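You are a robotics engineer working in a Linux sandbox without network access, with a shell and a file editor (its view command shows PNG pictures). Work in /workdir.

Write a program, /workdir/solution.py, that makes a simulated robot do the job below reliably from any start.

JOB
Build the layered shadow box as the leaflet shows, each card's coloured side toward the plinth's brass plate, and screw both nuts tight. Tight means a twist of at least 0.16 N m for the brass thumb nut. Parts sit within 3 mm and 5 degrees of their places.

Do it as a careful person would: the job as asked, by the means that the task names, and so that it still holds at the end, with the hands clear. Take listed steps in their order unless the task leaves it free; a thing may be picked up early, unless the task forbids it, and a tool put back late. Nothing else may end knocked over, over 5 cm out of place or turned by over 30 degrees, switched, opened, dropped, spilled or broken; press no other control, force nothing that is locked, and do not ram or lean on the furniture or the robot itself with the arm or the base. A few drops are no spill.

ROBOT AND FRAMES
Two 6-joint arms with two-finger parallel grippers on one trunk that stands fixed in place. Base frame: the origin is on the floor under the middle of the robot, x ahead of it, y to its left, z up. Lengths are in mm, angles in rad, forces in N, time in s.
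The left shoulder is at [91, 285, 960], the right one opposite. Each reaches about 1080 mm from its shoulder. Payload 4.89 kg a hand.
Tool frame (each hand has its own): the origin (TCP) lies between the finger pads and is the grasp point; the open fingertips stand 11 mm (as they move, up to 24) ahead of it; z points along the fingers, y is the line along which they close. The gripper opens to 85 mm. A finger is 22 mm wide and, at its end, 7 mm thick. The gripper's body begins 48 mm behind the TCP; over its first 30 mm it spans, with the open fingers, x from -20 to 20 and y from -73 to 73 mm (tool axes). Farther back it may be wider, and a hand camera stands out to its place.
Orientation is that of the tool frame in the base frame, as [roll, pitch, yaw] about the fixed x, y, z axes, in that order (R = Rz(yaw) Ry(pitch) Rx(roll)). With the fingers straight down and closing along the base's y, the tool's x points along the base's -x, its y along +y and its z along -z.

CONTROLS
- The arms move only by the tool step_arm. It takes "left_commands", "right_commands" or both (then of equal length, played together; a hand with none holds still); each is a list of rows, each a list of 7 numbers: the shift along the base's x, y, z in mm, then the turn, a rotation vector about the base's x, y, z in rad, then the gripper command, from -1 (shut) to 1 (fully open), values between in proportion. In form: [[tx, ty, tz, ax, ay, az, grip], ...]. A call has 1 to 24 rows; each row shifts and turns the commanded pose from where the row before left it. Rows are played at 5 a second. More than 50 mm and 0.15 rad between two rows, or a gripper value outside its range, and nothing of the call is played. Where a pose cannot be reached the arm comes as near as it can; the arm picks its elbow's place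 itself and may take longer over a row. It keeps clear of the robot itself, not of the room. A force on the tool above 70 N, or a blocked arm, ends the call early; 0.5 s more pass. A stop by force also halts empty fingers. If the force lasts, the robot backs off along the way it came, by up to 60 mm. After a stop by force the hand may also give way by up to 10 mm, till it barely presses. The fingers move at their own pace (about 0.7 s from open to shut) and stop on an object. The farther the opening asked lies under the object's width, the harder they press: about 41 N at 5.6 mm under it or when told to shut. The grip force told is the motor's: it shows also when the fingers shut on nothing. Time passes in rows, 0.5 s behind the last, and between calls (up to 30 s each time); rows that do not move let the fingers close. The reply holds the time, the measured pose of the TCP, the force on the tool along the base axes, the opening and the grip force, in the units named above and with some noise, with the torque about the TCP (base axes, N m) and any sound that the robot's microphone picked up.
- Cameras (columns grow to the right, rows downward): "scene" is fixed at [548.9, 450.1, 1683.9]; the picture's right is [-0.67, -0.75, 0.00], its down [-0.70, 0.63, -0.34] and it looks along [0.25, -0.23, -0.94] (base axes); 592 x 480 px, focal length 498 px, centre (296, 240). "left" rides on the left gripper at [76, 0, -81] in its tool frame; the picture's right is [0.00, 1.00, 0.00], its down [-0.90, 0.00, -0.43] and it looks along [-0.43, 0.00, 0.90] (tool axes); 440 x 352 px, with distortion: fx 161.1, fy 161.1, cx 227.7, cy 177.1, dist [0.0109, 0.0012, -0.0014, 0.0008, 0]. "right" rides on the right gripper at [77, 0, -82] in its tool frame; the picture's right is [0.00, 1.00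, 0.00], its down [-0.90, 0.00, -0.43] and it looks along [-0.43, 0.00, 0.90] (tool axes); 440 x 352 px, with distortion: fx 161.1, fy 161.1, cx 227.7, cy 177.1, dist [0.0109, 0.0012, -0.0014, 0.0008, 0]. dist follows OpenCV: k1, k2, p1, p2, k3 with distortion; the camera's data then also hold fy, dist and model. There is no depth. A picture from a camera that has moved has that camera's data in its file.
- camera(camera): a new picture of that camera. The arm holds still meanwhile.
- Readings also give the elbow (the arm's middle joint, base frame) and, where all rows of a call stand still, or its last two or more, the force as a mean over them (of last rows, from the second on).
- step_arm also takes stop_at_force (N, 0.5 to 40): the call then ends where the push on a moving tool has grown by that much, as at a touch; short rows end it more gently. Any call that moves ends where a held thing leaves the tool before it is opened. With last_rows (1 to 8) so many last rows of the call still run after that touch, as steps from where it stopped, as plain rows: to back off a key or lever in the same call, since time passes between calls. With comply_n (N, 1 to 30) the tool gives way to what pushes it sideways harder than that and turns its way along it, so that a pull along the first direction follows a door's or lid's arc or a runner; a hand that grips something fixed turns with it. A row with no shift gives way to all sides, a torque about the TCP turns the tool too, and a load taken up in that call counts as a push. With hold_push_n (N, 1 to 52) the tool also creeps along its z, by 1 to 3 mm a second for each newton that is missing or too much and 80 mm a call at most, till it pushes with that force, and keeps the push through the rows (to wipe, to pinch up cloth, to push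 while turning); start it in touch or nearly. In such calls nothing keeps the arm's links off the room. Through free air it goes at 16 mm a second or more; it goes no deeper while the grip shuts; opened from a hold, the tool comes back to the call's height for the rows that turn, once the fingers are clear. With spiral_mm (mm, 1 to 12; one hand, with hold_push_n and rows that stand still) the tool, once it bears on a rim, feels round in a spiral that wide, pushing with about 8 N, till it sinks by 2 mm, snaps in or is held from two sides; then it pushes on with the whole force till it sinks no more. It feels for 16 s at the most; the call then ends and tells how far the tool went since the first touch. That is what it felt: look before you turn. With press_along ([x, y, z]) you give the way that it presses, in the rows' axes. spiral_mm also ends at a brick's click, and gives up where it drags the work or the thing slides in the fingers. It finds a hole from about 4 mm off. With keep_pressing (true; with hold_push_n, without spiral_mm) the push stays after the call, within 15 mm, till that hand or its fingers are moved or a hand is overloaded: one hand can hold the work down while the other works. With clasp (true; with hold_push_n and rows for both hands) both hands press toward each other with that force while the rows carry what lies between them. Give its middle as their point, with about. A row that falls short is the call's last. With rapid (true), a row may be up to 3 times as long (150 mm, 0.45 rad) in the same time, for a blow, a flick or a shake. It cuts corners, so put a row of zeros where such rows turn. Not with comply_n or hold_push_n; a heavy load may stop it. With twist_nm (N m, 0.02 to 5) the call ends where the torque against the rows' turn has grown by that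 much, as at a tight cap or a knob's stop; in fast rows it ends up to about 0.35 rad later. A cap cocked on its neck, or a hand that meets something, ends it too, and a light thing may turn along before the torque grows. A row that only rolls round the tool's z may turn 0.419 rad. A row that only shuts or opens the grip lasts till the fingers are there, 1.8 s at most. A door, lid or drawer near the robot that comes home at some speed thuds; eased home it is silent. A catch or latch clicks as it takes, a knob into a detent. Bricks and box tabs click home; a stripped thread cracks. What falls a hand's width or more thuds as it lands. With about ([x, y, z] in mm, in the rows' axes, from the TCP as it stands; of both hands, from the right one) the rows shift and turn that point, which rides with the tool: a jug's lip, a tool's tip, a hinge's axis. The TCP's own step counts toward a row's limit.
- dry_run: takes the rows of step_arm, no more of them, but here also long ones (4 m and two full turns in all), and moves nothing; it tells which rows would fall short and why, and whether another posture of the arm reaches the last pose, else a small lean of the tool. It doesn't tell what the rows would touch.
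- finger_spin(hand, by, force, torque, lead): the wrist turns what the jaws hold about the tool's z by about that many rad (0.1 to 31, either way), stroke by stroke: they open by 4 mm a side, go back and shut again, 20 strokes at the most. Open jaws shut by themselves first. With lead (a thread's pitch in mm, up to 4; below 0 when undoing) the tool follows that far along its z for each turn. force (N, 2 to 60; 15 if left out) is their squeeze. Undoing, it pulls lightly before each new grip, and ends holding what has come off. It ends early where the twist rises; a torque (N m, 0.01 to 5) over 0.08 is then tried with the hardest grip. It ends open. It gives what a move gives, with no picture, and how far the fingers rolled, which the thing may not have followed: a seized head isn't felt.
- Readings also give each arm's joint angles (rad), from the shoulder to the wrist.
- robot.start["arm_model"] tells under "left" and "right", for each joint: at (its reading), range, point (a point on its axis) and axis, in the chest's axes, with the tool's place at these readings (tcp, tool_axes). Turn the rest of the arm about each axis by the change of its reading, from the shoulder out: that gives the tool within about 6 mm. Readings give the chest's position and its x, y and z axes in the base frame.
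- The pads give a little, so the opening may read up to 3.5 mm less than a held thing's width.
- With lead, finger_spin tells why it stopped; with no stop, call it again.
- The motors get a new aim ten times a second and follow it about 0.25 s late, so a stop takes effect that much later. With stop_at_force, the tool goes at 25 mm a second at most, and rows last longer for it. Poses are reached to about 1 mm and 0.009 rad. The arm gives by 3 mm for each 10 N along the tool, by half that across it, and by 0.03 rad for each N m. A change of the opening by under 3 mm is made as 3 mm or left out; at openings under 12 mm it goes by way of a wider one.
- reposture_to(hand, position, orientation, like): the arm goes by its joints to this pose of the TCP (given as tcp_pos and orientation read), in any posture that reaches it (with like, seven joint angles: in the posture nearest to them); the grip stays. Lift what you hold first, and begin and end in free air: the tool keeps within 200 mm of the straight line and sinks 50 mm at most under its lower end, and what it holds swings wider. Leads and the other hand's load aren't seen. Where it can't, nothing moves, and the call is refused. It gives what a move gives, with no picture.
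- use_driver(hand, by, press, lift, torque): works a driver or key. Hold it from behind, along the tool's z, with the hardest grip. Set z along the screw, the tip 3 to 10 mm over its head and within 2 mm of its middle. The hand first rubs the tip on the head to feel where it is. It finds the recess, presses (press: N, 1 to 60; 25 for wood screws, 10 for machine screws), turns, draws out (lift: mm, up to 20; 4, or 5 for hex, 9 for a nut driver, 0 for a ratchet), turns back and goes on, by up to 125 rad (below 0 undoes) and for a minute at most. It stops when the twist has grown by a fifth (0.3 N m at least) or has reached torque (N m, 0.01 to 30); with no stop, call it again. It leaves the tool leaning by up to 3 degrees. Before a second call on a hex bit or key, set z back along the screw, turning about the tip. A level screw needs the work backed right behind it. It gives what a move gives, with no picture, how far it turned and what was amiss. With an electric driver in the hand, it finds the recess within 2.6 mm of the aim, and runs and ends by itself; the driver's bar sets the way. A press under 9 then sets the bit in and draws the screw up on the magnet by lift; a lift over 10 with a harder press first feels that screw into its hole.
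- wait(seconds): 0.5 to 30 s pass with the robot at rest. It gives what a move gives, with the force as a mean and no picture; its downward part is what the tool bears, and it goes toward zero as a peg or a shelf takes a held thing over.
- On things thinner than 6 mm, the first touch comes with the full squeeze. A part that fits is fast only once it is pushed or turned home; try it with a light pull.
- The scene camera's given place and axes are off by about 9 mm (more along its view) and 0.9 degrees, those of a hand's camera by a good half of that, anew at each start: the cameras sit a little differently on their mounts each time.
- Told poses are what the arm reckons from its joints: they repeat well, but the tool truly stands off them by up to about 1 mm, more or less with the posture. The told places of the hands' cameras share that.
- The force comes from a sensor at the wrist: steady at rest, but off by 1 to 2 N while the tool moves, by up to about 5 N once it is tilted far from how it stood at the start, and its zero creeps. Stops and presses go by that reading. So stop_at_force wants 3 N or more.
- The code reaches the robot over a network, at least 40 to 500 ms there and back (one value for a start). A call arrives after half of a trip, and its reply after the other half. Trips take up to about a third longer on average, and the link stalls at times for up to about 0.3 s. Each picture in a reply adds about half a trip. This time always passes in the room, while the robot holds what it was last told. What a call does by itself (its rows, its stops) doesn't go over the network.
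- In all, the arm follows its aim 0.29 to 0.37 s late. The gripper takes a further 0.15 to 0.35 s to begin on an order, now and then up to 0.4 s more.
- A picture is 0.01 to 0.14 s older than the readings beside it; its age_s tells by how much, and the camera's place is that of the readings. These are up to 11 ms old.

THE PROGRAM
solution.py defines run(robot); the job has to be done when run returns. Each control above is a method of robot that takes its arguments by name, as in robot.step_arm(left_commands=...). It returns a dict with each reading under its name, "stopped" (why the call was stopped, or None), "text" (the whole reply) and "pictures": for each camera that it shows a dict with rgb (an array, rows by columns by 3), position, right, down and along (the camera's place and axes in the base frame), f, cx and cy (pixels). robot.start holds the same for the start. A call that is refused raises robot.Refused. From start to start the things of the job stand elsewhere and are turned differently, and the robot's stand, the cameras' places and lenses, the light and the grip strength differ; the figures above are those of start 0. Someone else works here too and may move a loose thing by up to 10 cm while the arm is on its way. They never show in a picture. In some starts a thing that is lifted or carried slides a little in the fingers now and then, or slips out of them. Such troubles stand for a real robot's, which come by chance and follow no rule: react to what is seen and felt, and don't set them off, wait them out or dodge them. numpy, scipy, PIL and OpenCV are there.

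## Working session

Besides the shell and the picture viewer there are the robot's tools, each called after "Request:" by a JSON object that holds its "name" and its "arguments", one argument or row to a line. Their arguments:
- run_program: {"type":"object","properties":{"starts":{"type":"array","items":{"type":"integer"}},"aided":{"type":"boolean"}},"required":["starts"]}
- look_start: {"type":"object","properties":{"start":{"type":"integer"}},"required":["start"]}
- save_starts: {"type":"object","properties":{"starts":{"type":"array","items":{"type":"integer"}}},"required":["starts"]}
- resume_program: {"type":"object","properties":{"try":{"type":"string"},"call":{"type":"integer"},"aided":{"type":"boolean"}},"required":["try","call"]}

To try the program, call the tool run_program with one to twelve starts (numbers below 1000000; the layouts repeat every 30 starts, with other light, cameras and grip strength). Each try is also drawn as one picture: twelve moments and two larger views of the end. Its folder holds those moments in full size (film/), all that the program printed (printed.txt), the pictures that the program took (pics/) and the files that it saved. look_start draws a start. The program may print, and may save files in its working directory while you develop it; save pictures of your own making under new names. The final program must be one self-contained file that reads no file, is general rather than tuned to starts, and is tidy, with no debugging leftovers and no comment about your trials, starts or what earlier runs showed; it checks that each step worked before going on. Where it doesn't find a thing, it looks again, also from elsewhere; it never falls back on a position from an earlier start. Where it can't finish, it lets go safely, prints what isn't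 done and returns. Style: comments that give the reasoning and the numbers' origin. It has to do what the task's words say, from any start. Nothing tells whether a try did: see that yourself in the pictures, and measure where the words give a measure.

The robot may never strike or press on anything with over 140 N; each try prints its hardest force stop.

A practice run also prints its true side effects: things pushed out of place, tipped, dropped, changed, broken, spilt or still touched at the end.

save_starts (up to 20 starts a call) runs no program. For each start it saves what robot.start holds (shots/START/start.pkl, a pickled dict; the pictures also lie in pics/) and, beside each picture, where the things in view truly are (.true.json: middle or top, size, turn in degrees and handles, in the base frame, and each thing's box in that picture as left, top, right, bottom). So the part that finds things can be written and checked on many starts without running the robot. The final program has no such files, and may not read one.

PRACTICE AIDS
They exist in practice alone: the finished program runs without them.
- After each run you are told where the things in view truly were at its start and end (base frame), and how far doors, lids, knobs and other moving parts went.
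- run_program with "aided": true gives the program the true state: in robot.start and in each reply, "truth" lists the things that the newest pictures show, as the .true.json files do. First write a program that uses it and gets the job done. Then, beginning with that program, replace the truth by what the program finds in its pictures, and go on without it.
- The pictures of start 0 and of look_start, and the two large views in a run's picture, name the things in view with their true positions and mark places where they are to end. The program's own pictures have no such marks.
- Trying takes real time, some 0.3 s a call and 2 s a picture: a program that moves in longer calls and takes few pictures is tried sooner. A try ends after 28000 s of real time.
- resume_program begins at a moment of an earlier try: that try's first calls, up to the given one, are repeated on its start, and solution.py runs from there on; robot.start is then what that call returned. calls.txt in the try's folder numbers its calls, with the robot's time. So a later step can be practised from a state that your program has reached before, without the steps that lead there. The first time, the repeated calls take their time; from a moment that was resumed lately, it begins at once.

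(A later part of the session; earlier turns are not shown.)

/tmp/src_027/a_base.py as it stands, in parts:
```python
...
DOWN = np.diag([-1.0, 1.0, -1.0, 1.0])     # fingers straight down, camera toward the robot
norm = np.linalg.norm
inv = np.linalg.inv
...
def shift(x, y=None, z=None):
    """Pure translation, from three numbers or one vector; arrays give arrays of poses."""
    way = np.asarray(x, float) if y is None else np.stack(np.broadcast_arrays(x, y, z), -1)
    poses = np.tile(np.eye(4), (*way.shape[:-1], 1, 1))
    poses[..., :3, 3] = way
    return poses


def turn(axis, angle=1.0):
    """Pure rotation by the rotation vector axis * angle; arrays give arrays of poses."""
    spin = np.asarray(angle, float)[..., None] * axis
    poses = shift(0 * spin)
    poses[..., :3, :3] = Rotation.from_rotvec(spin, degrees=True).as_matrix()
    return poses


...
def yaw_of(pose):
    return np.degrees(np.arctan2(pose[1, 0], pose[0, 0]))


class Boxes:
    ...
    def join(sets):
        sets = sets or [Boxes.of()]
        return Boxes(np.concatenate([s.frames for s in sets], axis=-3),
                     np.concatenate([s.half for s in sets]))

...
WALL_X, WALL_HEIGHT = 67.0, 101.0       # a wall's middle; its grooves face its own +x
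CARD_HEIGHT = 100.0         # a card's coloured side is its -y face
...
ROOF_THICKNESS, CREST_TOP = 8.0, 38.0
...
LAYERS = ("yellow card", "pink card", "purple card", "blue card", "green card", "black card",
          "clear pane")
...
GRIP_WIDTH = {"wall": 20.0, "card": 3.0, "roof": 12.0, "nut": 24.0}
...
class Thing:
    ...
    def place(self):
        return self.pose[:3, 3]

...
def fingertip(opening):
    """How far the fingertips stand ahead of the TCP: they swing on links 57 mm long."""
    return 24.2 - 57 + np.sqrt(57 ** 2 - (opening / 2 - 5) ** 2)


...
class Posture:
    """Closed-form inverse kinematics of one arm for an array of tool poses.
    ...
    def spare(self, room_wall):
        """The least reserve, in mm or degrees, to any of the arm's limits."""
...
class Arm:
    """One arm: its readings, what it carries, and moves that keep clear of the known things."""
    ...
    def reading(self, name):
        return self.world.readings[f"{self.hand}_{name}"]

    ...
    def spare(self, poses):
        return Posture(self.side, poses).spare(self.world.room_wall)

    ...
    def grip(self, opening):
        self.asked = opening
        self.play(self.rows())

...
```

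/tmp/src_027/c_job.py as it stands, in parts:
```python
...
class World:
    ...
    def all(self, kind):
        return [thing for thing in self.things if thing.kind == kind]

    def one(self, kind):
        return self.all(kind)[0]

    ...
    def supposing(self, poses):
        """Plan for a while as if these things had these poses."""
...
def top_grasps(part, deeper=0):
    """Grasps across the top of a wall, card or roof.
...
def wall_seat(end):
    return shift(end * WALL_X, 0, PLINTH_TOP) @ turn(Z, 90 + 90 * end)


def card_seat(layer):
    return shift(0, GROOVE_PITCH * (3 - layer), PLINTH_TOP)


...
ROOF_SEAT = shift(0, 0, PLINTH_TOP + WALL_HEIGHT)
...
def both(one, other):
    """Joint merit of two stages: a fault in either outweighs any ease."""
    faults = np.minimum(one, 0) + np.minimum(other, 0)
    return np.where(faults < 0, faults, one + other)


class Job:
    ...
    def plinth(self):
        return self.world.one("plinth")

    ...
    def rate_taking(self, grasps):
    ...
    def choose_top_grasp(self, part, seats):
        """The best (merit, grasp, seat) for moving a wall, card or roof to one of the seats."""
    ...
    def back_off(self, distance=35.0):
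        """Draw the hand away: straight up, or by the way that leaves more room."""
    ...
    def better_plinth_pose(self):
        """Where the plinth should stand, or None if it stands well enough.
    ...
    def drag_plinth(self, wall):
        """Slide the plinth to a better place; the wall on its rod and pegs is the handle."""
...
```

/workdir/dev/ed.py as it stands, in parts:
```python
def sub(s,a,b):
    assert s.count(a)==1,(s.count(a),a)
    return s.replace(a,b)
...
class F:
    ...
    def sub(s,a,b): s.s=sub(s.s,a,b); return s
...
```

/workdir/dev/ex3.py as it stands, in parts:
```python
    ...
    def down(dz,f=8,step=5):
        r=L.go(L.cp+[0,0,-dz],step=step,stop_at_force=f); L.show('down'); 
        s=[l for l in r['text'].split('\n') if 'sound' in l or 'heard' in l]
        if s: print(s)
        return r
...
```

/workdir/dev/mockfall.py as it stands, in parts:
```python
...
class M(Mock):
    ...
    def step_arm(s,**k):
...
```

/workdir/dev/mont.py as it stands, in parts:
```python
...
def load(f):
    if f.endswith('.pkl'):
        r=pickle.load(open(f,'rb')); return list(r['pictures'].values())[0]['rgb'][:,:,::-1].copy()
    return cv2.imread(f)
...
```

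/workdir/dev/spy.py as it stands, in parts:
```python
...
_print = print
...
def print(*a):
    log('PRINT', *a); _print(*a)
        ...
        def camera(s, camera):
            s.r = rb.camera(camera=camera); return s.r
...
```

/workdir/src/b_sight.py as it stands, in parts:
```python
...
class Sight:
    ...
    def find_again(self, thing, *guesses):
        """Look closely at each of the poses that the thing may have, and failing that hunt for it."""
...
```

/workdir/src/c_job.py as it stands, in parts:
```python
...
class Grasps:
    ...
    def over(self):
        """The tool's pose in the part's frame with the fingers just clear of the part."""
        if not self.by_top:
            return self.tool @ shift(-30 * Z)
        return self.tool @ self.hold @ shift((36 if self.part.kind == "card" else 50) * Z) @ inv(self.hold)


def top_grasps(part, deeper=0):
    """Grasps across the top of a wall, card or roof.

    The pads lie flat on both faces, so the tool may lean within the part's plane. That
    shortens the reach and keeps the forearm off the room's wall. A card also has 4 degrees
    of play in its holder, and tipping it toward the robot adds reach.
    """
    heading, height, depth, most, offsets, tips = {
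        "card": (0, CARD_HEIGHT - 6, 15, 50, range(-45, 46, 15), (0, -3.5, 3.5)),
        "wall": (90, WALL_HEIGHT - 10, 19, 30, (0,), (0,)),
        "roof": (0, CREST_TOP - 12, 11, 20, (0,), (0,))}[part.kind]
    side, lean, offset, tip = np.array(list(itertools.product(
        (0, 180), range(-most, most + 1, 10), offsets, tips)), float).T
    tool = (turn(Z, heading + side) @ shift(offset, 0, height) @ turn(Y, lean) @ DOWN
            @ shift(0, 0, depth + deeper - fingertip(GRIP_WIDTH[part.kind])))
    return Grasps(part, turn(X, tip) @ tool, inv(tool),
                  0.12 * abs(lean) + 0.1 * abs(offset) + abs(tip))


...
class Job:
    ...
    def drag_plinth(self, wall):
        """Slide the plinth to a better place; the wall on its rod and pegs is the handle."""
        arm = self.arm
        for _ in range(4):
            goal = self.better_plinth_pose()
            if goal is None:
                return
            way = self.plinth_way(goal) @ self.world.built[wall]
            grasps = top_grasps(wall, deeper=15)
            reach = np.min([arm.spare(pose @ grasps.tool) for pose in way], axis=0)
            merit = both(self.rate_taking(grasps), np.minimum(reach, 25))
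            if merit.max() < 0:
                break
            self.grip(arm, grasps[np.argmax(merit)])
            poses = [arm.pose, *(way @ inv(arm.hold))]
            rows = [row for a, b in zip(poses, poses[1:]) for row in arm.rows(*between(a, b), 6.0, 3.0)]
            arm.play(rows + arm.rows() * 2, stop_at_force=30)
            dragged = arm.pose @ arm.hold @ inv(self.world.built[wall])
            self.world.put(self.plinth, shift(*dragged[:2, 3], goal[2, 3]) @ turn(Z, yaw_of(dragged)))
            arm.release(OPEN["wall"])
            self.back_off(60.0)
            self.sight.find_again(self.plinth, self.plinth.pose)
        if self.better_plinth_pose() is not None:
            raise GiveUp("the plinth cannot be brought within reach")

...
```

```bash
cd /workdir; cat dev/spy.py; sed -n 255,486p src/a_base.py
```

```text
# ---- development only: logging and picture saving
import pickle, time
_print = print
def log(*a):
    with open('log.txt', 'a') as f: _print(*a, file=f)
def print(*a):
    log('PRINT', *a); _print(*a)
np.set_printoptions(precision=1, suppress=True, linewidth=200)
_NAMES = {'yellow':'yellow card','pink':'pink card','purple':'purple card','blue':'blue card','green':'green card','black':'black card','pane':'clear pane'}
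def _tname(t):
    for k in ('plinth','wall','roof','nut'):
        if k in t['name']: return k
    for k in _NAMES:
        if k in t['name']: return _NAMES[k]
_truth = []
def _vs(th):
    h = {'plinth':141,'wall':101,'card':100,'roof':38,'nut':15}.get(th.kind, 0); mid = carry(th.pose, (0, 0, h / 2))
    s = f"{th.name} {mid} yaw {yaw_of(th.pose):.1f} tilt {tilt_of(th.pose):.1f}"
    c = [t for t in _truth if _tname(t) == th.name]
    if c:
        t = min(c, key=lambda t: norm(t['centre'] - mid)); s += f" | err {mid - t['centre']} yaw {t['yaw']} tilt {t['tilt']}"
    return s
_look = Sight.look
_count = [0]
def look(self, hand='left'):
    import inspect
    _S[0] = self
    w = self.world; rb = w.robot; tag = [f.function for f in inspect.stack()[1:7] if f.function not in ('look_from', 'look_at', 'wrapped', '<listcomp>', '<lambda>')][0]
    class R:
        def camera(s, camera):
            s.r = rb.camera(camera=camera); return s.r
    w.robot = R()
    try: v = _look(self, hand); r = w.robot.r
    finally: w.robot = rb
    d = dict(r); d['state'] = {k: x for k, x in w.readings.items() if k not in ('pictures', 'text', 'truth')}
    d['things'] = [(t.name, t.kind, t.pose.copy()) for t in w.things]; d['load'] = w.things.index(w.left.load) if w.left.load else None; d['hold'] = w.left.hold
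    d['built'] = {w.things.index(t): s for t, s in w.built.items()}; d['cameras'] = {k: (c.pose, c.white) for k, c in self.cameras.items()}
    pickle.dump(d, open(f'{_count[0]:03d}_{tag}_{hand}.pkl', 'wb')); v.number = _count[0]; _count[0] += 1
    _truth[:] = r.get('truth', [])
    return v
Sight.look = look
def _wrap(cls, name, before=False):
    f = getattr(cls, name, None)
    if f is None: return
    def wrapped(self, *a, **k):
        w = self.world; t0 = time.time(); out = 'raised'
        th = getattr(self, 'part', None) or next((x for x in a if isinstance(x, Thing)), None) or next((x.part for x in a if isinstance(x, Grasps)), None) or w.left.load
        try:
            out = f(self, *a, **k); return out
        finally:
            o = round(out, 1) if isinstance(out, float) else (out[0][-22:], round(out[1], 1)) if isinstance(out, tuple) else out if isinstance(out, (bool, np.bool_, str)) else ''
            log(f"t={w.readings['t']:.0f} #{_count[0]-1} {name} {o} {_vs(th) if th else ''} sup {getattr(getattr(self,'sight',self),'last',0):.2f} {np.round(np.hstack(self.__dict__.pop('dbg')),2).tolist() if 'dbg' in self.__dict__ else ''} ({time.time()-t0:.0f}s)")
    setattr(cls, name, wrapped)
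_support = Sight.support
_bs = Brass.support
def bs(self, pose):
    _S[0].last = _bs(self, pose); return _S[0].last
Brass.support = bs
_S = [None]
def support(self, things, views):
    s = _support(self, things, views); self.last = max(s, getattr(self, 'last', 0)) if _in_refit[0] else s; return s
_in_refit = [False]
_refit = Sight.refit
def refit(self, *a, **k):
    self.last = 0; _in_refit[0] = True
    try: return _refit(self, *a, **k)
    finally: _in_refit[0] = False
Sight.refit = refit
Sight.support = support
for _n in ('match', 'calibrate', 'confirm', 'check_load', 'height_over_seat', 'find_again', 'calibrate_right', 'measure_hold'): _wrap(Sight, _n)
for _n in ("rake", 'thread', 'thread_roof', 'stage_nut', 'press_home', 'spin'): _wrap(Job, _n)
_grip = Job.grip
def grip(self, arm, g):
    try: _grip(self, arm, g)
    finally:
        if not g.by_top and g.part.kind != 'nut' or self.world.astray(g.part):
            log(f"t={self.world.readings['t']:.0f} GRIP {arm.hand} {g.part.name} top={g.by_top} w={g.width} tip {norm(between(g.tool, inv(g.hold))[1]):.0f} at {carry(inv(g.hold), fingertip(0) * Z)} z {g.pose[:3, 2] * 10} left {between(arm.pose, g.pose)[0]} opening {arm.opening} F {np.array(arm.reading('ft_force'))}")
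Job.grip = grip
_take = Arm.take
_seen = {}
def take(self, reply):
    if 'first touch' in reply.get('text', ''): log('   spiral', reply['text'][:0], np.array(reply[self.hand + '_tcp_pos']))
    if reply.get('stopped') and 'torque asked' not in reply['stopped']: log(f"   t={reply['t']} stopped: {reply['stopped'][:90]} tcp {np.array(reply[self.hand + '_tcp_pos'])}")
    return _take(self, reply)
Arm.take = take

def _guard(f):
    def run(robot):
        try: f(robot)
        except Exception as e:
            import traceback; log(traceback.format_exc()); _print('CRASH', repr(e)[:100])
    return run
run = _guard(run)
_build = Job.build
def build(self):
    try: _build(self)
    except (GiveUp, Trouble): raise
    except Exception as e:
        import traceback; log(traceback.format_exc()); _print('CRASH', repr(e)[:100]); raise
Job.build = build
_wrap(Sight, 'hunt')
for _n in ('match', 'find'): _wrap(Fallen, _n)
def gripper_boxes(opening):
    """Pads, finger links, knuckles, palm, camera, its bracket and flange in the tool's frame.
    The sizes were found by touching the table's edge."""
    tip, inner = fingertip(opening), opening / 2
    knuckle = 63 + opening / 8.5
    sides = [(-x, x, s * inner, s * (inner + y), back, front) for s in (-1, 1)
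             for x, y, back, front in ((11, 7.5, tip - 38, tip), (8, 13.5, tip - 42, tip - 6),
                                       (16, 36, tip - 62, tip - 41),
                                       (20, 18 + (knuckle - inner) / 2, -55, tip - 62))]
    return Boxes.of(*sides, (-20, 20, -inner, inner, -55, -48),
                    (-20, 20, -knuckle, knuckle, -84, -55),
                    (-38, 38, -38, 38, -150, -75), (38, 108, -24, 24, -125, -70),
                    (-54, -38, -17, 17, -125, -78), (-42, 42, -42, 42, -285, -150))


class Posture:
    """Closed-form inverse kinematics of one arm for an array of tool poses.

    The lengths are read off robot.start["arm_model"]: the base axis stands at (60, +-420),
    the shoulder at z 960, the links are 425 and 392 long, the wrist's centre lies 242 behind
    the TCP and 134 inward of the arm's plane, and the wrist's two offsets are 100 and 127.
    """

    def __init__(self, side, poses):
        self.shoulder = np.array([60.0, 420.0 * side, 960.0])
        z = poses[:, :3, 2]
        self.centre = poses[:, :3, 3] - 242 * z
        out = self.centre - self.shoulder
        heading = (np.arctan2(out[:, 1], out[:, 0])
                   + side * np.arcsin(134 / np.maximum(norm(out[:, :2], axis=1), 135)))
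        self.normal = np.stack([-np.sin(heading), np.cos(heading), 0 * heading], 1)
        self.link = unit(np.cross(z, self.normal))
        self.wrist = self.centre - 100 * self.link + 127 * side * self.normal
        self.stretch = norm(self.wrist - self.shoulder, axis=1)
        self.roll = np.degrees(np.arccos(np.clip(-(poses[:, :3, 0] * self.link).sum(1), -1, 1)))
        self.skew = np.degrees(np.arcsin(np.clip(abs((z * self.normal).sum(1)), 0, 1)))
        along = unit(self.wrist - self.shoulder)
        bend = np.arccos(np.clip((self.stretch ** 2 + 392 ** 2 - 425 ** 2)
                                 / (2 * 392 * self.stretch), -1, 1))[:, None]
        self.forearm = np.cos(bend) * along - np.sin(bend) * np.cross(along, self.normal)
        self.fold = 90 + np.degrees(np.arctan2(-(self.forearm * self.link).sum(1),
                                               (np.cross(self.forearm, self.normal) * self.link).sum(1)))
        self.inward = -side * self.normal

    def spare(self, room_wall):
        """The least reserve, in mm or degrees, to any of the arm's limits."""
        return np.min([814 - self.stretch,              # 817 is a straight elbow
                       self.stretch - 200,
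                       168 - self.roll,                 # the last joint turns +-175
                       178 - self.fold,                # the wrist's first joint ends at 183
                       65 - self.skew,                  # at 90 the wrist is singular
                       room_wall - 88 - self.wrist[:, 1]], axis=0)  # its housing is 75 thick

    def boxes(self):
        """The wrist's housings, the forearm, and the upper arm, which lies 138 inward of it."""
        forearm, inward = self.forearm, self.inward
        upper = self.wrist - 392 * forearm - self.shoulder
        frames = np.tile(np.eye(4), (len(forearm), 4, 1, 1))
        for k, (middle, x) in enumerate(((self.centre - 50 * self.link, self.link),
                                         (self.wrist + 64 * inward, self.link),
                                         (self.wrist - 196 * forearm, forearm),
                                         (self.shoulder + upper / 2 + 138 * inward, unit(upper)))):
            frames[:, k, :3] = np.stack([x, self.normal, np.cross(x, self.normal), middle], 2)
        return Boxes(frames, np.array([[90.0, 45, 45], [45, 110, 45], [230, 45, 45], [275, 70, 65]]))


class Arm:
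    """One arm: its readings, what it carries, and moves that keep clear of the known things."""

    def __init__(self, world, hand):
        self.world, self.hand = world, hand
        self.side = 1 if hand == "left" else -1
        self.asked = 85.0           # the opening asked for
        self.load = None            # the carried Thing
        self.hold = None            # its pose in the tool's frame
        self.first_hold = None      # the same before any sliding; None for a makeshift hold

    # -- state

    def reading(self, name):
        return self.world.readings[f"{self.hand}_{name}"]

    @property
    def pose(self):
        pose = shift(self.reading("tcp_pos"))
        pose[:3, :3] = Rotation.from_euler("xyz", self.reading("orientation")).as_matrix()
        return pose

    @property
    def opening(self):
        return self.reading("opening")

    def boxes(self, poses=None, opening=None):
        poses = self.pose[None] if poses is None else poses
        opening = self.opening if opening is None else opening
        return Boxes.join([gripper_boxes(opening).at(poses), Posture(self.side, poses).boxes()])

    def laden(self, poses, opening):
        """The arm's boxes with those of its load, which may have slid down in the fingers."""
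        load = [SOLIDS[self.load.kind].at(shift(-slide * Z) @ poses @ self.hold)
                for slide in (0, 6) if self.load]
        return Boxes.join([self.boxes(poses, opening), *load])

    def spare(self, poses):
        return Posture(self.side, poses).spare(self.world.room_wall)

    # -- planning

    def route(self, goal, margin):
        """Poses to pass on the way to the goal, or None: the shortest way through a small
        graph of poses above both ends, whose edges are checked only when a way uses them."""
        start = self.pose
        fixed = self.world.obstacles(self, self.load)

        def free(poses):
            gaps = self.laden(poses, max(self.opening, self.asked)).gaps(fixed)
            return np.c_[gaps.reshape(len(poses), -1), self.spare(poses) + margin]

        nodes = [start, goal]
        for end in (start, goal):
            home = unit((Posture(self.side, end[None]).shoulder - end[:3, 3]) * (1, 1, 0))
            nodes += [shift(up * Z + back * home) @ end
                      for up in (0, 25, 60, 100, 150) for back in (0, 20, 50, 120) if up + back]
            nodes += [shift(-back * end[:3, 2]) @ end for back in (30, 80)]
        for x, y, z in itertools.product((560, 700), (150, 320), (1020, 1100)):
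            place = shift(x, y if self.side > 0 else y - 400, z)
            nodes += [place @ turn(Z, yaw) @ DOWN for yaw in (-120, -50, 50, 120)]
        for pose in sweep(start, goal, 90.0)[1:-1]:
            level = max(start[2, 3], goal[2, 3]) - pose[2, 3]
            nodes += [shift(out, 0, level + up) @ pose for out in (-40, 0, 40) for up in (0, 25)]
        nodes = np.array(nodes)
        room = free(nodes)
        if room[1].min() < -3:
            return None
        # What is close together at either end may stay as close on the way.
        need = np.minimum(margin, room[:2].min(0) - 1.5)
        nodes = nodes[(room >= need).all(1)]
        cosine = (np.einsum("aij,bij->ab", nodes[:, :3, :3], nodes[:, :3, :3]) - 1) / 2
        cost = (40 + norm(nodes[:, None, :3, 3] - nodes[None, :, :3, 3], axis=2)
                + 4 * np.degrees(np.arccos(np.clip(cosine, -1, 1))))
        if self.load:
            # Should the load slip, it had better fall a short way and far from the table's edge.
            x, y, z = carry(inv(self.world.one("table").pose), (nodes @ self.hold)[:, :3, 3]).T
            risk = z / 200 + np.maximum(z + 50 - np.minimum(x + 200, y + 280), 0) / 50
            cost *= 1 + risk[:, None] + risk
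        checked = set()
        while True:
            length, before = dijkstra(cost, indices=0, return_predecessors=True)
            if np.isinf(length[1]):
                return None
            way = [1]
            while way[0]:
                way.insert(0, before[way[0]])
            for a, b in zip(way, way[1:]):
                if (a, b) not in checked:
                    if (free(sweep(nodes[a], nodes[b])) < need).any():
                        cost[a, b] = cost[b, a] = np.inf
                        break
                    checked.add((a, b))
            else:
                return list(nodes[way[1:]])

    # -- moving

    def rows(self, way=np.zeros(3), spin=np.zeros(3), step=36.0, swing=7.5):
        """Equal rows for a straight move, each of at most step mm and swing degrees."""
        count = int(np.ceil(max(norm(way) / step, norm(spin) / swing, 1e-6)))
        row = [*(np.asarray(way) / count), *np.radians(spin / count), self.asked / 42.5 - 1]
        return [[float(v) for v in row]] * count

    def take(self, reply):
        """Note a reply's readings, and whether the load is still between the fingers."""
        self.world.readings = reply
        if self.load:
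            self.load.pose = self.pose @ self.hold
            if self.opening < GRIP_WIDTH[self.load.kind] / 3 or "left the tool" in str(reply["stopped"]):
                name, self.load = self.load.name, None
                raise Slipped(f"the {name} slipped out of the fingers")
        return reply["stopped"]

    def play(self, rows, **options):
        """Play rows; returns why they were stopped, if they were."""
        for k in range(0, len(rows), 24):
            commands = {f"{self.hand}_commands": rows[k:k + 24]}
            stopped = self.take(self.world.robot.step_arm(**commands, **options))
            if stopped:
                return stopped
        return None

    def follow(self, poses, step=36.0):
        """Go through the poses, pausing at each so that the lagging arm cuts no corner."""
        rows = []
        for a, b in zip([self.pose] + poses, poses):
            rows += self.rows(*between(a, b), step) + self.rows()
        stopped = self.play(rows)
        if stopped:
            raise Trouble(f"the {self.hand} arm was {stopped}")
        if max(map(norm, between(self.pose, poses[-1]))) > 10:
            raise NoWay(f"the {self.hand} arm fell short of its goal")

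    def travel(self, goal, opening=None):
        if opening is not None:
            self.asked = opening
        way = self.route(goal, 10.0) or self.route(goal, 4.0) or self.route(goal, 1.0)
        if way is None:
            raise NoWay(f"no free way for the {self.hand} arm")
        self.follow(way)

    def settle(self, goal, point=np.zeros(3)):
        """Go straight to the goal and take out what is left of the error at this tool point."""
        self.follow([goal], step=15.0)
        for _ in range(3):
            error = carry(goal, point) - carry(self.pose, point)
            spin = between(self.pose, goal)[1]
            if norm(spin) > 0.45:
                self.follow([goal])
            elif norm(error) > 0.35:
                self.follow([shift(error) @ self.pose])
            else:
                break

    def feel(self, way, force, speed=25.0):
        """Move straight until the push grows by force; returns whether it touched."""
        return bool(self.play(self.rows(way, step=speed / 5) + self.rows(), stop_at_force=force))

    def grip(self, opening):
        self.asked = opening
        self.play(self.rows())

    def release(self, opening):
        self.load = None
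        self.grip(opening)
```

```bash
cd /workdir; cut -c1-260 runs/027_start387/calls.txt | sed -n 38,100p
```

```text
38 114.0 s step_arm
39 115.7 s step_arm
40 116.0 s camera
41 124.3 s step_arm
42 124.6 s camera
43 126.3 s step_arm
44 129.7 s step_arm
45 131.2 s step_arm
46 134.0 s step_arm
47 136.6 s step_arm
48 138.5 s step_arm
49 140.9 s step_arm
50 141.1 s camera
51 143.9 s step_arm
52 144.1 s camera
53 154.3 s step_arm
54 154.6 s camera
55 156.4 s step_arm
56 157.7 s step_arm
57 161.0 s step_arm
58 162.6 s step_arm
59 165.2 s step_arm
60 167.5 s step_arm
61 169.4 s step_arm
62 171.8 s step_arm
63 172.1 s camera
64 174.9 s step_arm
65 175.1 s camera
66 185.4 s step_arm
67 185.6 s camera
68 187.4 s step_arm
69 188.7 s step_arm
70 190.1 s step_arm
71 191.4 s step_arm
72 194.7 s step_arm
73 196.4 s step_arm
74 198.9 s step_arm
75 201.6 s step_arm
76 203.5 s step_arm
77 205.9 s step_arm
78 206.2 s camera
79 208.9 s step_arm
80 209.2 s camera
81 217.2 s step_arm
82 217.4 s camera
83 219.1 s step_arm
84 222.6 s step_arm
85 224.3 s step_arm
86 226.2 s step_arm
87 228.6 s step_arm
88 230.6 s step_arm
89 233.0 s step_arm
90 233.2 s camera
91 236.0 s step_arm
92 236.2 s camera
93 242.6 s step_arm
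94 245.9 s step_arm
```

```bash
cd /workdir; cat dev/mock.py | head -120; for d in runs/0[12]*; do n=${d##*start}; l=$((n%30)); if [ $l = 9 -o $l = 27 -o $l = 18 ]; then echo $d $l; grep "find_again  plinth" $d/log.txt | cut -c1-110 | head -5; fi; done
```

```text
"""kinematic mock robot, for testing the planning offline"""
import sys,pickle,json,glob,time,numpy as np
from scipy.spatial.transform import Rotation as Rot
def truth_of(s):
    T={}
    for f in glob.glob(f'/workdir/shots/{s}/pics/*.true.json'):
        for t in json.load(open(f))['things']: T[(t['name'],tuple(t['centre']))]=t
    return list(T.values())
class Mock:
    class Refused(Exception): pass
    def __init__(s,n,g):
        s.start=pickle.load(open(f'/workdir/shots/{n}/start.pkl','rb')); s.start['truth']=truth_of(n); s.st={k:v for k,v in s.start.items() if k!='pictures'}; s.g=g; s.calls=0; s.width=None
    def step_arm(s,left_commands=None,right_commands=None,**k):
        s.calls+=1; st=dict(s.st)
        for h,rows in(('left',left_commands),('right',right_commands)):
            if not rows: continue
            assert len(rows)<=24
            p=np.array(st[h+'_tcp_pos'],float); R=Rot.from_euler('xyz',st[h+'_orientation'])
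            for r in rows:
                assert np.linalg.norm(r[:3])<=50 and np.linalg.norm(r[3:6])<=.15 and -1<=r[6]<=1
                p+=r[:3]; R=Rot.from_rotvec(r[3:6])*R
            st[h+'_tcp_pos']=list(p); st[h+'_orientation']=list(R.as_euler('xyz')); w=42.5*(rows[-1][6]+1)
            if h=='left':
                if w>0: s.held=None
                elif st['left_opening']>0 and s.width: s.held=s.width; s.width=None
                w=max(w,getattr(s,'held',None) or 0)
            st[h+'_opening']=w; st['t']=round(st['t']+len(rows)*.2+.9,1)
        s.st=st; return st
    def finger_spin(s,**k):
        st=dict(s.st); st['stopped']='the twist at the wrist rose to the torque asked for'; st['fingers rolled']=36; s.st['left_opening']=st['left_opening']=35; s.st['t']+=140; return st
if __name__=='__main__':
    g={}; exec(open('/workdir/src/a_base.py').read()+open('/workdir/dev/stub_sight.py').read()+open('/workdir/src/c_job.py').read(),g)
    S=g['Sight']; J=g['Job']; V=len(sys.argv)<3
    S.shot=lambda s,*a:{'truth':s.w.robot.start['truth']}
    def confirm(s,p): s.w.robot.width=g['GRIP_WIDTH'][p.kind]; return True
    S.confirm=confirm; S.check_load=lambda s:(s.w.left.load.kind in('roof','card') and s.w.right.travel(s.watch_pose())) or True; S.height_over_seat=lambda s,p,seat:s.w.built.__setitem__(p,seat) or 0; S.find_nuts=lambda *a:None
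    S.find_again=lambda s,p,*a:(a and s.w.put(p,a[0])) or print('   at',p.name,p.place,round(g['tilt_of'](p.pose)),len(s.w.built),end='')
    S.calibrate_right=lambda s,v:s.w.right.travel(s.watch_pose())
    _grip=J.grip
    def grip(s,a,gr):
        _grip(s,a,gr)
        if V: print(f"  t={s.world.readings['t']} {a.load.name} tcp {a.pose[:3,3]} z {a.pose[:3,2]*10} x {a.pose[:3,0]} spare {a.spare(a.pose[None])}")
    J.grip=grip; g['print']=lambda *a:None if '##' in a[0] else print(' |',a[0].replace('The shadow box is built and both nuts are tight.','OK'),end='')
    for n in sys.argv[1:]:
        t=time.time(); m=Mock(int(n),g); print('== start',n,end=''); g['run'](m); print(' | sim',m.st['t'],'calls',m.calls,'cpu',round(time.time()-t,1))
runs/011_start39 9
runs/011_start48 18
runs/011_start57 27
runs/013_start69 9
t=247 #22 find_again  plinth [900.4 305.8 819.5] yaw -88.6 tilt 0.0 | err [-0.6 -0.2 -0.5] yaw -88.0 tilt 0 su
t=292 #27 find_again  plinth [874.6 304.3 819.5] yaw -88.2 tilt 0.0 | err [-0.4  0.3 -0.5] yaw -88.0 tilt 0 su
runs/013_start78 18
runs/014_start108 18
runs/014_start99 9
runs/015_start108 18
t=167 #16 find_again  plinth [863.4 254.5 819.5] yaw -91.7 tilt 0.0 | err [-0.6  0.5 -0.5] yaw -92.0 tilt 0 su
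t=825 #76 find_again  plinth [860.  252.7 819.5] yaw -90.0 tilt 0.0 | err [-1.   0.7 -0.5] yaw -90.0 tilt 0 su
t=841 #79 find_again  plinth [860.4 252.5 819.5] yaw -90.0 tilt 0.0 | err [-0.6  0.5 -0.5] yaw -90.0 tilt 0 su
t=857 #82 find_again  plinth [860.4 252.4 819.5] yaw -90.0 tilt 0.0 | err [-0.6  0.4 -0.5] yaw -90.0 tilt 0 su
t=1053 #88 find_again  plinth [861.1 253.9 819.5] yaw -88.8 tilt 0.0 | err [ 0.1  0.9 -0.5] yaw -89.0 tilt 0 s
runs/016_start129 9
t=168 #16 find_again  plinth [876.3 305.1 819.5] yaw -88.1 tilt 0.0 | err [ 0.3  0.1 -0.5] yaw -88.0 tilt 0 su
runs/017_start129 9
runs/018_start189 9
t=190 #21 find_again  plinth [902.1 306.8 819.5] yaw -88.3 tilt 0.0 | err [ 1.1  0.8 -0.5] yaw -88.0 tilt 0 su
t=217 #24 find_again  plinth [878.2 306.3 819.5] yaw -87.7 tilt 0.0 | err [ 0.2  1.3 -0.5] yaw -88.0 tilt 0 su
runs/018_start198 18
t=162 #16 find_again  plinth [867.9 253.4 819.5] yaw -92.2 tilt 0.0 | err [ 0.9 -0.6 -0.5] yaw -92.0 tilt 0 su
runs/022_start219 9
t=158 #16 find_again  plinth [878.7 306.1 819.5] yaw -87.7 tilt 0.0 | err [-0.3  1.1 -0.5] yaw -88.0 tilt 0 su
runs/023_start249 9
t=177 #16 find_again  plinth [876.5 306.6 819.5] yaw -88.6 tilt 0.0 | err [-1.5  1.6 -0.5] yaw -88.0 tilt 0 su
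runs/023_start258 18
t=213 #17 find_again  plinth [864.2 252.5 819.5] yaw -92.1 tilt 0.0 | err [-0.8 -1.5 -0.5] yaw -92.0 tilt 0 su
runs/024_start279 9
t=173 #16 find_again  plinth [875.1 305.  819.5] yaw -88.2 tilt 0.0 | err [ 0.1  1.  -0.5] yaw -88.0 tilt 0 su
runs/024_start288 18
t=176 #16 find_again  plinth [862.9 255.2 819.5] yaw -91.4 tilt 0.0 | err [-0.1  0.2 -0.5] yaw -92.0 tilt 0 su
runs/026_start339 9
t=541 #31 find_again  plinth [901.6 307.4 819.5] yaw -89.0 tilt 0.0 | err [-0.4  0.4 -0.5] yaw -88.0 tilt 0 su
t=571 #34 find_again  plinth [877.2 304.8 819.5] yaw -88.4 tilt 0.0 | err [-0.8 -0.2 -0.5] yaw -88.0 tilt 0 su
runs/026_start348 18
t=233 #20 find_again  plinth [863.8 254.7 819.5] yaw -92.5 tilt 0.0 | err [-1.2 -0.3 -0.5] yaw -93.0 tilt 0 su
runs/027_start387 27
t=144 #15 find_again  plinth [901.8 305.8 819.5] yaw -88.7 tilt 0.0 | err [-0.2 -0.2 -0.5] yaw -88.0 tilt 0 su
t=175 #18 find_again  plinth [899.6 306.3 819.5] yaw -88.0 tilt 0.0 | err [-0.4  0.3 -0.5] yaw -88.0 tilt 0 su
t=209 #21 find_again  plinth [887.2 304.6 819.5] yaw -87.9 tilt 0.0 | err [ 0.2 -0.4 -0.5] yaw -88.0 tilt 0 su
t=236 #24 find_again  plinth [885.9 304.2 819.5] yaw -88.2 tilt 0.0 | err [-0.1  0.2 -0.5] yaw -88.0 tilt 0 sugrep: runs/017_start129/log.txt: No such file or directory
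```

```bash
cd /workdir; ls runs/027_start387/*.pkl | sed -n 12,26p; cat > /tmp/d1.py <<'E'
import pickle,glob,sys,numpy as np
g={}; exec(''.join(open(f'/workdir/src/{n}.py').read() for n in ('a_base','b_vision','b_sight','c_job')),g); globals().update(g)
np.set_printoptions(precision=1,suppress=True,linewidth=200)
import inspect; print(inspect.getsource if 0 else '')
for n in (12,15,18,21,24):
    d=pickle.load(open(glob.glob(f'/workdir/runs/027_start387/{n:03d}_*.pkl')[0],'rb'))
    class R: start={**d['state'],'pictures':pickle.load(open('/workdir/shots/27/start.pkl','rb'))['pictures']}
    job=Job(R); w=job.world
    w.things=[Thing(k,p,nm) if 0 else None for nm,k,p in d['things']]
    break
E
grep -n "class Thing" -A32 src/a_base.py
```

```text
runs/027_start387/011_views_of_left.pkl
runs/027_start387/012_views_of_left.pkl
runs/027_start387/013_confirm_left.pkl
runs/027_start387/014_look_closely_left.pkl
runs/027_start387/015_look_closely_left.pkl
runs/027_start387/016_confirm_left.pkl
runs/027_start387/017_look_closely_left.pkl
runs/027_start387/018_look_closely_left.pkl
runs/027_start387/019_confirm_left.pkl
runs/027_start387/020_look_closely_left.pkl
runs/027_start387/021_look_closely_left.pkl
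runs/027_start387/022_confirm_left.pkl
runs/027_start387/023_look_closely_left.pkl
runs/027_start387/024_look_closely_left.pkl
228:class Thing:
229-    def __init__(self, name, kind, pose):
230-        self.name, self.kind, self.pose, self.solid = name, kind, pose, SOLIDS[kind]
231-        self.dropped = None         # its pose on the board right under where it last slipped
232-
233-    @property
234-    def boxes(self):
235-        return self.solid.at(self.pose)
236-
237-    @property
238-    def place(self):
239-        return self.pose[:3, 3]
240-
241-    @property
242-    def middle(self):
243-        """The middle of its main box, in its own frame."""
244-        return SOLIDS[self.kind].frames[0, :3, 3]
245-
246-
247-# ------------------------------------------------------------------------------- the arms
248-
249-
250-def fingertip(opening):
251-    """How far the fingertips stand ahead of the TCP: they swing on links 57 mm long."""
252-    return 24.2 - 57 + np.sqrt(57 ** 2 - (opening / 2 - 5) ** 2)
253-
254-
255-def gripper_boxes(opening):
256-    """Pads, finger links, knuckles, palm, camera, its bracket and flange in the tool's frame.
257-    The sizes were found by touching the table's edge."""
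258-    tip, inner = fingertip(opening), opening / 2
259-    knuckle = 63 + opening / 8.5
260-    sides = [(-x, x, s * inner, s * (inner + y), back, front) for s in (-1, 1)
```

```bash
cd /workdir; export OMP_NUM_THREADS=1 OPENBLAS_NUM_THREADS=1; cat > /tmp/d1.py <<'E'
import pickle,glob,sys,numpy as np
exec(''.join(open(f'/workdir/src/{n}.py').read() for n in ('a_base','b_vision','b_sight','c_job')))
np.set_printoptions(precision=1,suppress=True,linewidth=200)
for n in (12,15,18,21,24):
    d=pickle.load(open(glob.glob(f'/workdir/runs/027_start387/{n:03d}_*.pkl')[0],'rb'))
    class R: start={**d['state'],'pictures':pickle.load(open('/workdir/shots/27/start.pkl','rb'))['pictures']}
    job=Job(R); w=job.world
    w.things=[Thing(nm,k,p) for nm,k,p in d['things']]
    w.built={w.things[i]:s for i,s in d['built'].items()}
    shoulder = Posture(1, DOWN[None]).shoulder
    ends = sorted((1, -1), key=lambda e: norm((job.plinth.pose @ wall_seat(e))[:3, 3] - shoulder))
    walls = sorted(w.all("wall"), key=lambda wall: -wall.place[2])
    if not w.built: w.built={walls[0]:wall_seat(ends[0])}
    cards = sorted(w.all("card"), key=lambda card: LAYERS.index(card.name))
    job.seats = {**{wall: wall_seat(end) for wall, end in zip(walls, ends)},**{card: card_seat(layer) for layer, card in enumerate(cards)},w.one("roof"): ROOF_SEAT}
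    job.sight.post=job.sight.post if hasattr(job.sight,'post') else None
    g=job.better_plinth_pose()
    print(n,job.plinth.place,yaw_of(job.plinth.pose),'goal',None if g is None else g[:3,3])
    for x in range(905,860,-5):
        pose=job.plinth.pose.copy(); pose[0,3]=x
        with w.supposing({job.plinth:pose}):
            print('  ',x,np.array([job.choose_top_grasp(p,[job.seats[p]])[0] for p in job.seats if p not in w.built]))
    if n==15: break
E
python /tmp/d1.py; grep -n "def post" -B2 -A22 src/b_sight.py
```

```text
459-
460-    @property
461:    def post(self):
462-        """From where the right camera watches the box's front. Held upright, it would bring the
463-        wrist's last joint to its end."""
464-        place = self.world.one("plinth").place
465-        return aim(place + (-320, -110, 190), place + (0, 0, 130), Z + 0.8 * Y, 20)
466-
467-    def watch(self):
468-        if norm(between(self.world.right.pose, self.post)[0]) > 15:
469-            self.world.right.travel(self.post)
470-        return self.look("right")
471-
472-    def calibrate_right(self, views):
473-        """Find how the right camera sat for these pictures, by what the left one has found."""
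474-        world, camera = self.world, views[0].camera
475-        white, fits = camera.white, []
476-        things = [thing for thing in world.things if thing.kind != "nut" and thing is not world.left.load]
477-        for guess in range(5):
478-            camera.pose, camera.white = nudge(min(guess, 1) * MOUNT_SLACK * self.dice.normal(size=6)), white
479-            self.balance(views)
480-            fit(views, things, {(camera,): MOUNT_SLACK}, world.things, (8, 6, 4, 3, 2, 1.5))
481-            self.balance(views)
482-            fits.append((self.support(things, views), camera.pose, camera.white))
483-        _, camera.pose, camera.white = max(fits, key=first)Traceback (most recent call last):
  File "/tmp/d1.py", line 16, in <module>
    job.sight.post=job.sight.post if hasattr(job.sight,'post') else None
    ^^^^^^^^^^^^^^
AttributeError: property 'post' of 'Sight' object has no setter
```

```bash
cd /workdir; export OMP_NUM_THREADS=1 OPENBLAS_NUM_THREADS=1; sed -i '/job.sight.post=/d' /tmp/d1.py; python /tmp/d1.py
```

```text
12 [904.9 304.3 749. ] -90.02417719358694 goal [869.9 303.8 749. ]
   905 [98.3 -8.7 91.3 83.  79.2 97.1 97.1 97.1 99.5]
   900 [98.3 -6.3 93.  84.6 79.2 97.1 97.1 97.1 99.5]
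   895 [98.3 -4.  94.6 86.3 79.3 97.1 97.1 97.1 99.5]
   890 [98.5 -1.6 96.  87.9 79.3 97.1 97.1 97.1 99.5]
   885 [99.5 81.6 97.1 89.5 79.4 97.1 97.1 97.1 99.5]
   880 [99.5 88.2 98.3 89.9 79.4 97.1 97.1 97.1 99.5]
   875 [99.5 89.9 99.5 89.9 79.5 97.1 97.1 97.1 99.5]
   870 [99.5 91.5 99.5 89.9 79.5 97.1 97.1 97.1 99.5]
   865 [99.5 93.1 99.5 89.9 79.6 97.1 97.1 97.1 99.5]
15 [876.3 305.3 749. ] -89.67347658238822 goal None
   905 [98.3 -8.7 91.6 82.9 78.9 97.1 97.1 97.1 99.5]
   900 [98.3 -6.4 93.2 84.6 79.  97.1 97.1 97.1 99.5]
   895 [98.3 -4.  94.9 86.2 79.  97.1 97.1 97.1 99.5]
   890 [98.4 -1.6 96.2 87.9 79.1 97.1 97.1 97.1 99.5]
   885 [99.5 81.6 97.2 89.5 79.1 97.1 97.1 97.1 99.5]
   880 [99.5 88.2 98.3 89.9 79.1 97.1 97.1 97.1 99.5]
   875 [99.5 89.8 99.5 89.9 79.2 97.1 97.1 97.1 99.5]
   870 [99.5 91.5 99.5 89.9 79.2 97.1 97.1 97.1 99.5]
   865 [99.5 93.1 99.5 89.9 79.3 97.1 97.1 97.1 99.5]
```

```bash
cd /workdir; cp solution.py /tmp/solution_drop.py; cat > solution.py <<'E'
import numpy as np
np.set_printoptions(precision=2,suppress=True,linewidth=200)
def show(robot,r):
    c=robot.camera(camera='left')
    T=[(t['name'][:6],t['centre'],t['yaw'],t['tilt']) for t in c.get('truth',[]) if 'plinth' in t['name'] or 'wall' in t['name'] and t['centre'][1]>300]
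    print(np.array(r['left_tcp_pos']),np.array(r['left_orientation']),'F',np.array(r['left_ft_force']),'T',np.array(r['left_wrist_torque']),r['left_opening'],T)
def run(robot):
    show(robot,robot.start)
    for k in range(6):
        r=robot.step_arm(left_commands=[[-5,0,0,0,0,0,-1]]+[[0,0,0,0,0,0,-1]]*2)
        show(robot,r)
E
```

```text
(no output)
```

Request:
{"name": "resume_program", "arguments": {
  "try": "027_start387",
  "call": 45,
  "aided": true
}}

```text
start 387: the program ran to its end; ended at 143 s after 13 calls; force stops 0; side effects: scene wall1 is still touched; picture: runs/028_start387/film.png
truly, at the start (base frame, mm): weighted plinth middle [905.0, 305.0, 820.0], turned -90.0 degrees; grooved side wall middle [769.0, 123.0, 799.0], turned 180.0 degrees; grooved side wall middle [709.0, 123.0, 799.0], turned 0.0 degrees; yellow sky card middle [840.0, 487.0, 799.0], turned -90.0 degrees; pink mountain card middle [845.0, 123.0, 799.0], turned -90.0 degrees; purple hill card middle [980.0, 487.0, 799.0], turned -90.0 degrees; blue sail card middle [980.0, 123.0, 799.0], turned -90.0 degrees; green tree card middle [910.0, 487.0, 799.0], turned -90.0 degrees; black grass card middle [770.0, 487.0, 799.0], turned -90.0 degrees; clear pane middle [912.0, 123.0, 799.0], turned -90.0 degrees; crested roof middle [744.0, 305.0, 768.0], turned -90.0 degrees; brass thumb nut middle [707.0, 458.0, 756.0], turned 79.0 degrees; brass thumb nut middle [652.0, 556.0, 751.0], turned -126.0 degrees; cream project board middle [840.0, 305.0, 754.0], turned -90.0 degrees
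truly, at the end (base frame, mm): weighted plinth middle [886.0, 305.0, 829.0], turned -88.0 degrees; grooved side wall middle [769.0, 123.0, 799.0], turned 180.0 degrees; grooved side wall middle [883.0, 372.0, 829.0], turned -89.0 degrees; yellow sky card middle [840.0, 487.0, 799.0], turned -90.0 degrees; pink mountain card middle [845.0, 123.0, 799.0], turned -90.0 degrees; purple hill card middle [980.0, 487.0, 799.0], turned -90.0 degrees; blue sail card middle [980.0, 123.0, 799.0], turned -90.0 degrees; green tree card middle [910.0, 487.0, 799.0], turned -90.0 degrees; black grass card middle [770.0, 487.0, 799.0], turned -90.0 degrees; clear pane middle [912.0, 123.0, 799.0], turned -90.0 degrees; crested roof middle [744.0, 305.0, 768.0], turned -90.0 degrees; brass thumb nut middle [707.0, 458.0, 756.0], turned 79.0 degrees; brass thumb nut middle [652.0, 556.0, 751.0], turned -125.0 degrees; cream project board middle [840.0, 305.0, 754.0], turned -90.0 degrees; shadow box leaflet middle [1129.0, 305.0, 873.0], turned -90.0 degrees
[905.9 371.1 850.2] [ 3.14 -0.    3.14] F [-0.6  0.5  0.6] T [ 0.02 -0.1   0.01] 20.1 [('weight', [905.0, 305.0, 820.0], -90.0, 0), ('groove', [905.0, 371.0, 820.0], -90.0, 0)]
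[902.2 372.1 850.6] [ 3.14  0.   -3.14] F [4.1 2.2 0.2] T [ 0.05 -0.15  0.22] 20.1 [('weight', [904.0, 306.0, 820.0], -89.0, 0), ('groove', [902.0, 372.0, 820.0], -89.0, 0)]
[897.7 372.4 851.9] [ 3.14  0.01 -3.13] F [6.8 2.3 0.5] T [ 0.11 -0.19  0.29] 20.4 [('weight', [901.0, 306.0, 821.0], -88.0, 1), ('groove', [898.0, 372.0, 821.0], -89.0, 2)]
[894.1 372.4 854. ] [ 3.14  0.01 -3.13] F [8.3 2.2 4.1] T [ 0.07 -0.31  0.33] 20.4 [('weight', [897.0, 306.0, 823.0], -88.0, 4), ('groove', [895.0, 372.0, 823.0], -89.0, 4)]
[889.5 372.1 855.7] [ 3.14  0.01 -3.13] F [9.3 1.9 6.8] T [ 0.1  -0.26  0.33] 20.4 [('weight', [894.0, 306.0, 825.0], -88.0, 6), ('groove', [891.0, 372.0, 825.0], -89.0, 6)]
[884.6 372.1 856.7] [ 3.14  0.01 -3.13] F [9.3 0.9 8.9] T [ 0.17 -0.28  0.38] 20.4 [('weight', [890.0, 306.0, 827.0], -88.0, 9), ('groove', [887.0, 372.0, 827.0], -89.0, 9)]
[879.5 372.1 857.5] [ 3.14  0.02 -3.13] F [8.9 1.7 9.9] T [ 0.11 -0.26  0.36] 20.4 [('weight', [886.0, 305.0, 829.0], -88.0, 11), ('groove', [883.0, 372.0, 829.0], -89.0, 12)]
```

```bash
cd /workdir; export OMP_NUM_THREADS=1 OPENBLAS_NUM_THREADS=1
cat > /tmp/e.py <<'E'
exec(open('/workdir/dev/ed.py').read())
with F('c_job') as f:
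    f.sub('''def top_grasps(part, deeper=0):
    """Grasps across the top of a wall, card or roof.
''','''def top_grasps(part, use=None):
    """Grasps across the top of a wall, card or roof, or of a wall that is used as a "handle".
''')
    f.sub('''    heading, height, depth, most, offsets, tips = {
        "card": (0, CARD_HEIGHT - 6, 15, 50, range(-45, 46, 15), (0, -3.5, 3.5)),
        "wall": (90, WALL_HEIGHT - 10, 19, 30, (0,), (0,)),
        "roof": (0, CREST_TOP - 12, 11, 20, (0,), (0,))}[part.kind]
    side, lean, offset, tip = np.array(list(itertools.product(
        (0, 180), range(-most, most + 1, 10), offsets, tips)), float).T
    tool = (turn(Z, heading + side) @ shift(offset, 0, height) @ turn(Y, lean) @ DOWN
            @ shift(0, 0, depth + deeper - fingertip(GRIP_WIDTH[part.kind])))
''','''    heading, height, depths, most, offsets, tips = {
        "card": (0, CARD_HEIGHT - 6, (15,), 50, range(-45, 46, 15), (0, -3.5, 3.5)),
        "wall": (90, WALL_HEIGHT - 10, (19,), 30, (0,), (0,)),
        "handle": (90, WALL_HEIGHT - 30, (14, 20, 26, 32), 20, range(-40, 41, 10), (0,)),
        "roof": (0, CREST_TOP - 12, (11,), 20, (0,), (0,))}[use or part.kind]
    side, lean, offset, tip, depth = np.array(list(itertools.product(
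        (0, 180), range(-most, most + 1, 10), offsets, tips, depths)), float).T
    tool = (turn(Z, heading + side) @ shift(offset, 0, height) @ turn(Y, lean) @ DOWN
            @ shift(0, 0, depth - fingertip(GRIP_WIDTH[part.kind])))
''')
    f.sub('''        return self.tool @ self.hold @ shift((36 if self.part.kind == "card" else 50) * Z) @ inv(self.hold)
''','''        rise = 36 if self.part.kind == "card" else 50
        if self.part.kind == "wall":
            rise = np.maximum(rise, WALL_HEIGHT + 32 - self.tool[..., 2, 3])    # the fingertips are 24 mm ahead
        return self.tool @ self.hold @ shift(0, 0, rise) @ inv(self.hold)
''')
    f.sub('''        """Slide the plinth to a better place; the wall on its rod and pegs is the handle."""
        arm = self.arm
        for _ in range(4):
''','''        """Slide the plinth to a better place; the wall on its rod and pegs is the handle.

        The plinth clings to the board and would rather tip than slide. So the wall is gripped
        low down and at its far end, which the hand then holds down.
        """
        arm = self.arm
        for _ in range(6):
''')
    f.sub('''            grasps = top_grasps(wall, deeper=15)
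            reach = np.min([arm.spare(pose @ grasps.tool) for pose in way], axis=0)
            merit = both(self.rate_taking(grasps), np.minimum(reach, 25))
            if merit.max() < 0:
                break
            self.grip(arm, grasps[np.argmax(merit)])
''','''            grasps = top_grasps(wall, "handle")
            grasps = grasps[grasps.clearance > 2]
            reach = np.min([arm.spare(pose @ grasps.tool) for pose in way], axis=0)
            merit = both(self.rate_taking(grasps), np.minimum(reach, 25))
            if merit.max() < 0:
                break
            leverage = (way[-1] @ grasps.tool)[:, :3, 3] @ (X - Z)
            self.grip(arm, grasps[np.argmax(np.where(merit > 0, merit + leverage, -np.inf))])
''')
    f.sub('''            self.back_off(60.0)
            self.sight.find_again(self.plinth, self.plinth.pose)
''','''            self.back_off(75.0)
            self.sight.find_again(self.plinth, self.plinth.pose)
''')
E
python /tmp/e.py; grep -n "def shift" -A14 src/a_base.py; grep -n "top_grasps(" src/*.py dev/*.py | grep deeper
cat > dev/t_drag.py <<'E'

def run(robot):
    import glob
    d=pickle.load(open(glob.glob(PKL)[0],'rb'))
    robot.start.setdefault('pictures', {})
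    if 'left' not in robot.start['pictures']: robot.start['pictures']=pickle.load(open('/workdir/shots/27/start.pkl','rb'))['pictures']
    job=Job(robot); w=job.world; w.readings=robot.step_arm(left_commands=[[0,0,0,0,0,0,-.1]]); w.left.asked=38
    w.things=[Thing(nm,k,p) for nm,k,p in d['things']]
    for k,(p,wh) in d['cameras'].items(): job.sight.cameras[k].pose,job.sight.cameras[k].white=p,wh
    shoulder = Posture(1, DOWN[None]).shoulder
    ends = sorted((1, -1), key=lambda e: norm((job.plinth.pose @ wall_seat(e))[:3, 3] - shoulder))
    walls = sorted(w.all("wall"), key=lambda wall: -wall.place[2])
    w.built={walls[0]:wall_seat(ends[0])}
    cards = sorted(w.all("card"), key=lambda card: LAYERS.index(card.name))
    job.seats = {**{wall: wall_seat(end) for wall, end in zip(walls, ends)},**{card: card_seat(layer) for layer, card in enumerate(cards)},w.one("roof"): ROOF_SEAT}
    play=Arm.play
    def p2(self,rows,**o):
        r=play(self,rows,**o)
        if o.get('stop_at_force')==30:
            c=robot.camera(camera='left')
            _print(r,self.pose[:3,3],self.pose[:3,2]*10,self.pose[:3,0],np.array(self.reading('ft_force')),[(t['name'][:6],t['centre'],t['yaw'],t['tilt']) for t in c.get('truth',[]) if 'plinth' in t['name']])
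        return r
    Arm.play=p2
    job.drag_plinth(walls[0]); _print(job.plinth.place)
PKL='/workdir/runs/027_start387/012_*.pkl'
E
grep -n "class Sight" -A32 src/b_sight.py; dev/build.sh dev/spy.py dev/t_drag.py
```

```text
46:def shift(x, y=None, z=None):
47-    """Pure translation, from three numbers or one vector; arrays give arrays of poses."""
48-    way = np.asarray(x, float) if y is None else np.stack(np.broadcast_arrays(x, y, z), -1)
49-    poses = np.tile(np.eye(4), (*way.shape[:-1], 1, 1))
50-    poses[..., :3, 3] = way
51-    return poses
52-
53-
54-def turn(axis, angle=1.0):
55-    """Pure rotation by the rotation vector axis * angle; arrays give arrays of poses."""
56-    spin = np.asarray(angle, float)[..., None] * axis
57-    poses = shift(0 * spin)
58-    poses[..., :3, :3] = Rotation.from_rotvec(spin, degrees=True).as_matrix()
59-    return poses
60-
51:class Sight:
52-    """Finds the things in the hands' pictures and keeps the world's poses up to date."""
53-
54-    def __init__(self, world):
55-        self.world = world
56-        self.cameras = {"left": Camera(), "right": Camera()}
57-        self.dice = np.random.default_rng(0)
58-        self.fresh = None           # the thing that was last found from close by
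59-
60-    # -- taking pictures
61-
62-    def look(self, hand="left"):
63-        world = self.world
64-        picture = world.robot.camera(camera=hand)["pictures"][hand]
65-        arms = Boxes.join([world.left.boxes(), world.right.boxes()])
66-        return View(picture, self.cameras[hand], Boxes(arms.frames[0], arms.half))
67-
68-    def look_from(self, pose, hand="left"):
69-        arm = getattr(self.world, hand)
70-        arm.travel(pose, None if arm.load else 0.0)
71-        return self.look(hand)
72-
73-    def look_at(self, points, blinds, nearest, earlier, fronts=None, hand="left"):
74-        """A picture from a free place that has most of these points in sight, is close to
75-        them, and is on another side than the earlier pictures. Flat things are looked at from
76-        one of their fronts, whose lengths tell how good they are."""
77-        arm, target = getattr(self.world, hand), points.mean(0)
78-        around, steep, far = np.array(list(itertools.product(
79-            range(0, 360, 30), (15, 35, 55), nearest * np.array([1, 1.3, 1.65, 2.1])))).T
80-        ways = (turn(Z, around) @ turn(Y, steep))[:, :3, 2]
81-        eyes = target + far[:, None] * ways
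82-        shown = np.array([(blinds.hit(eye, points - eye) > 0.98).mean() for eye in eyes])
83-        before = np.array([0 * Z] + [unit(view.pose[:3, 3] - target) for view in earlier])
2890 solution.py
```

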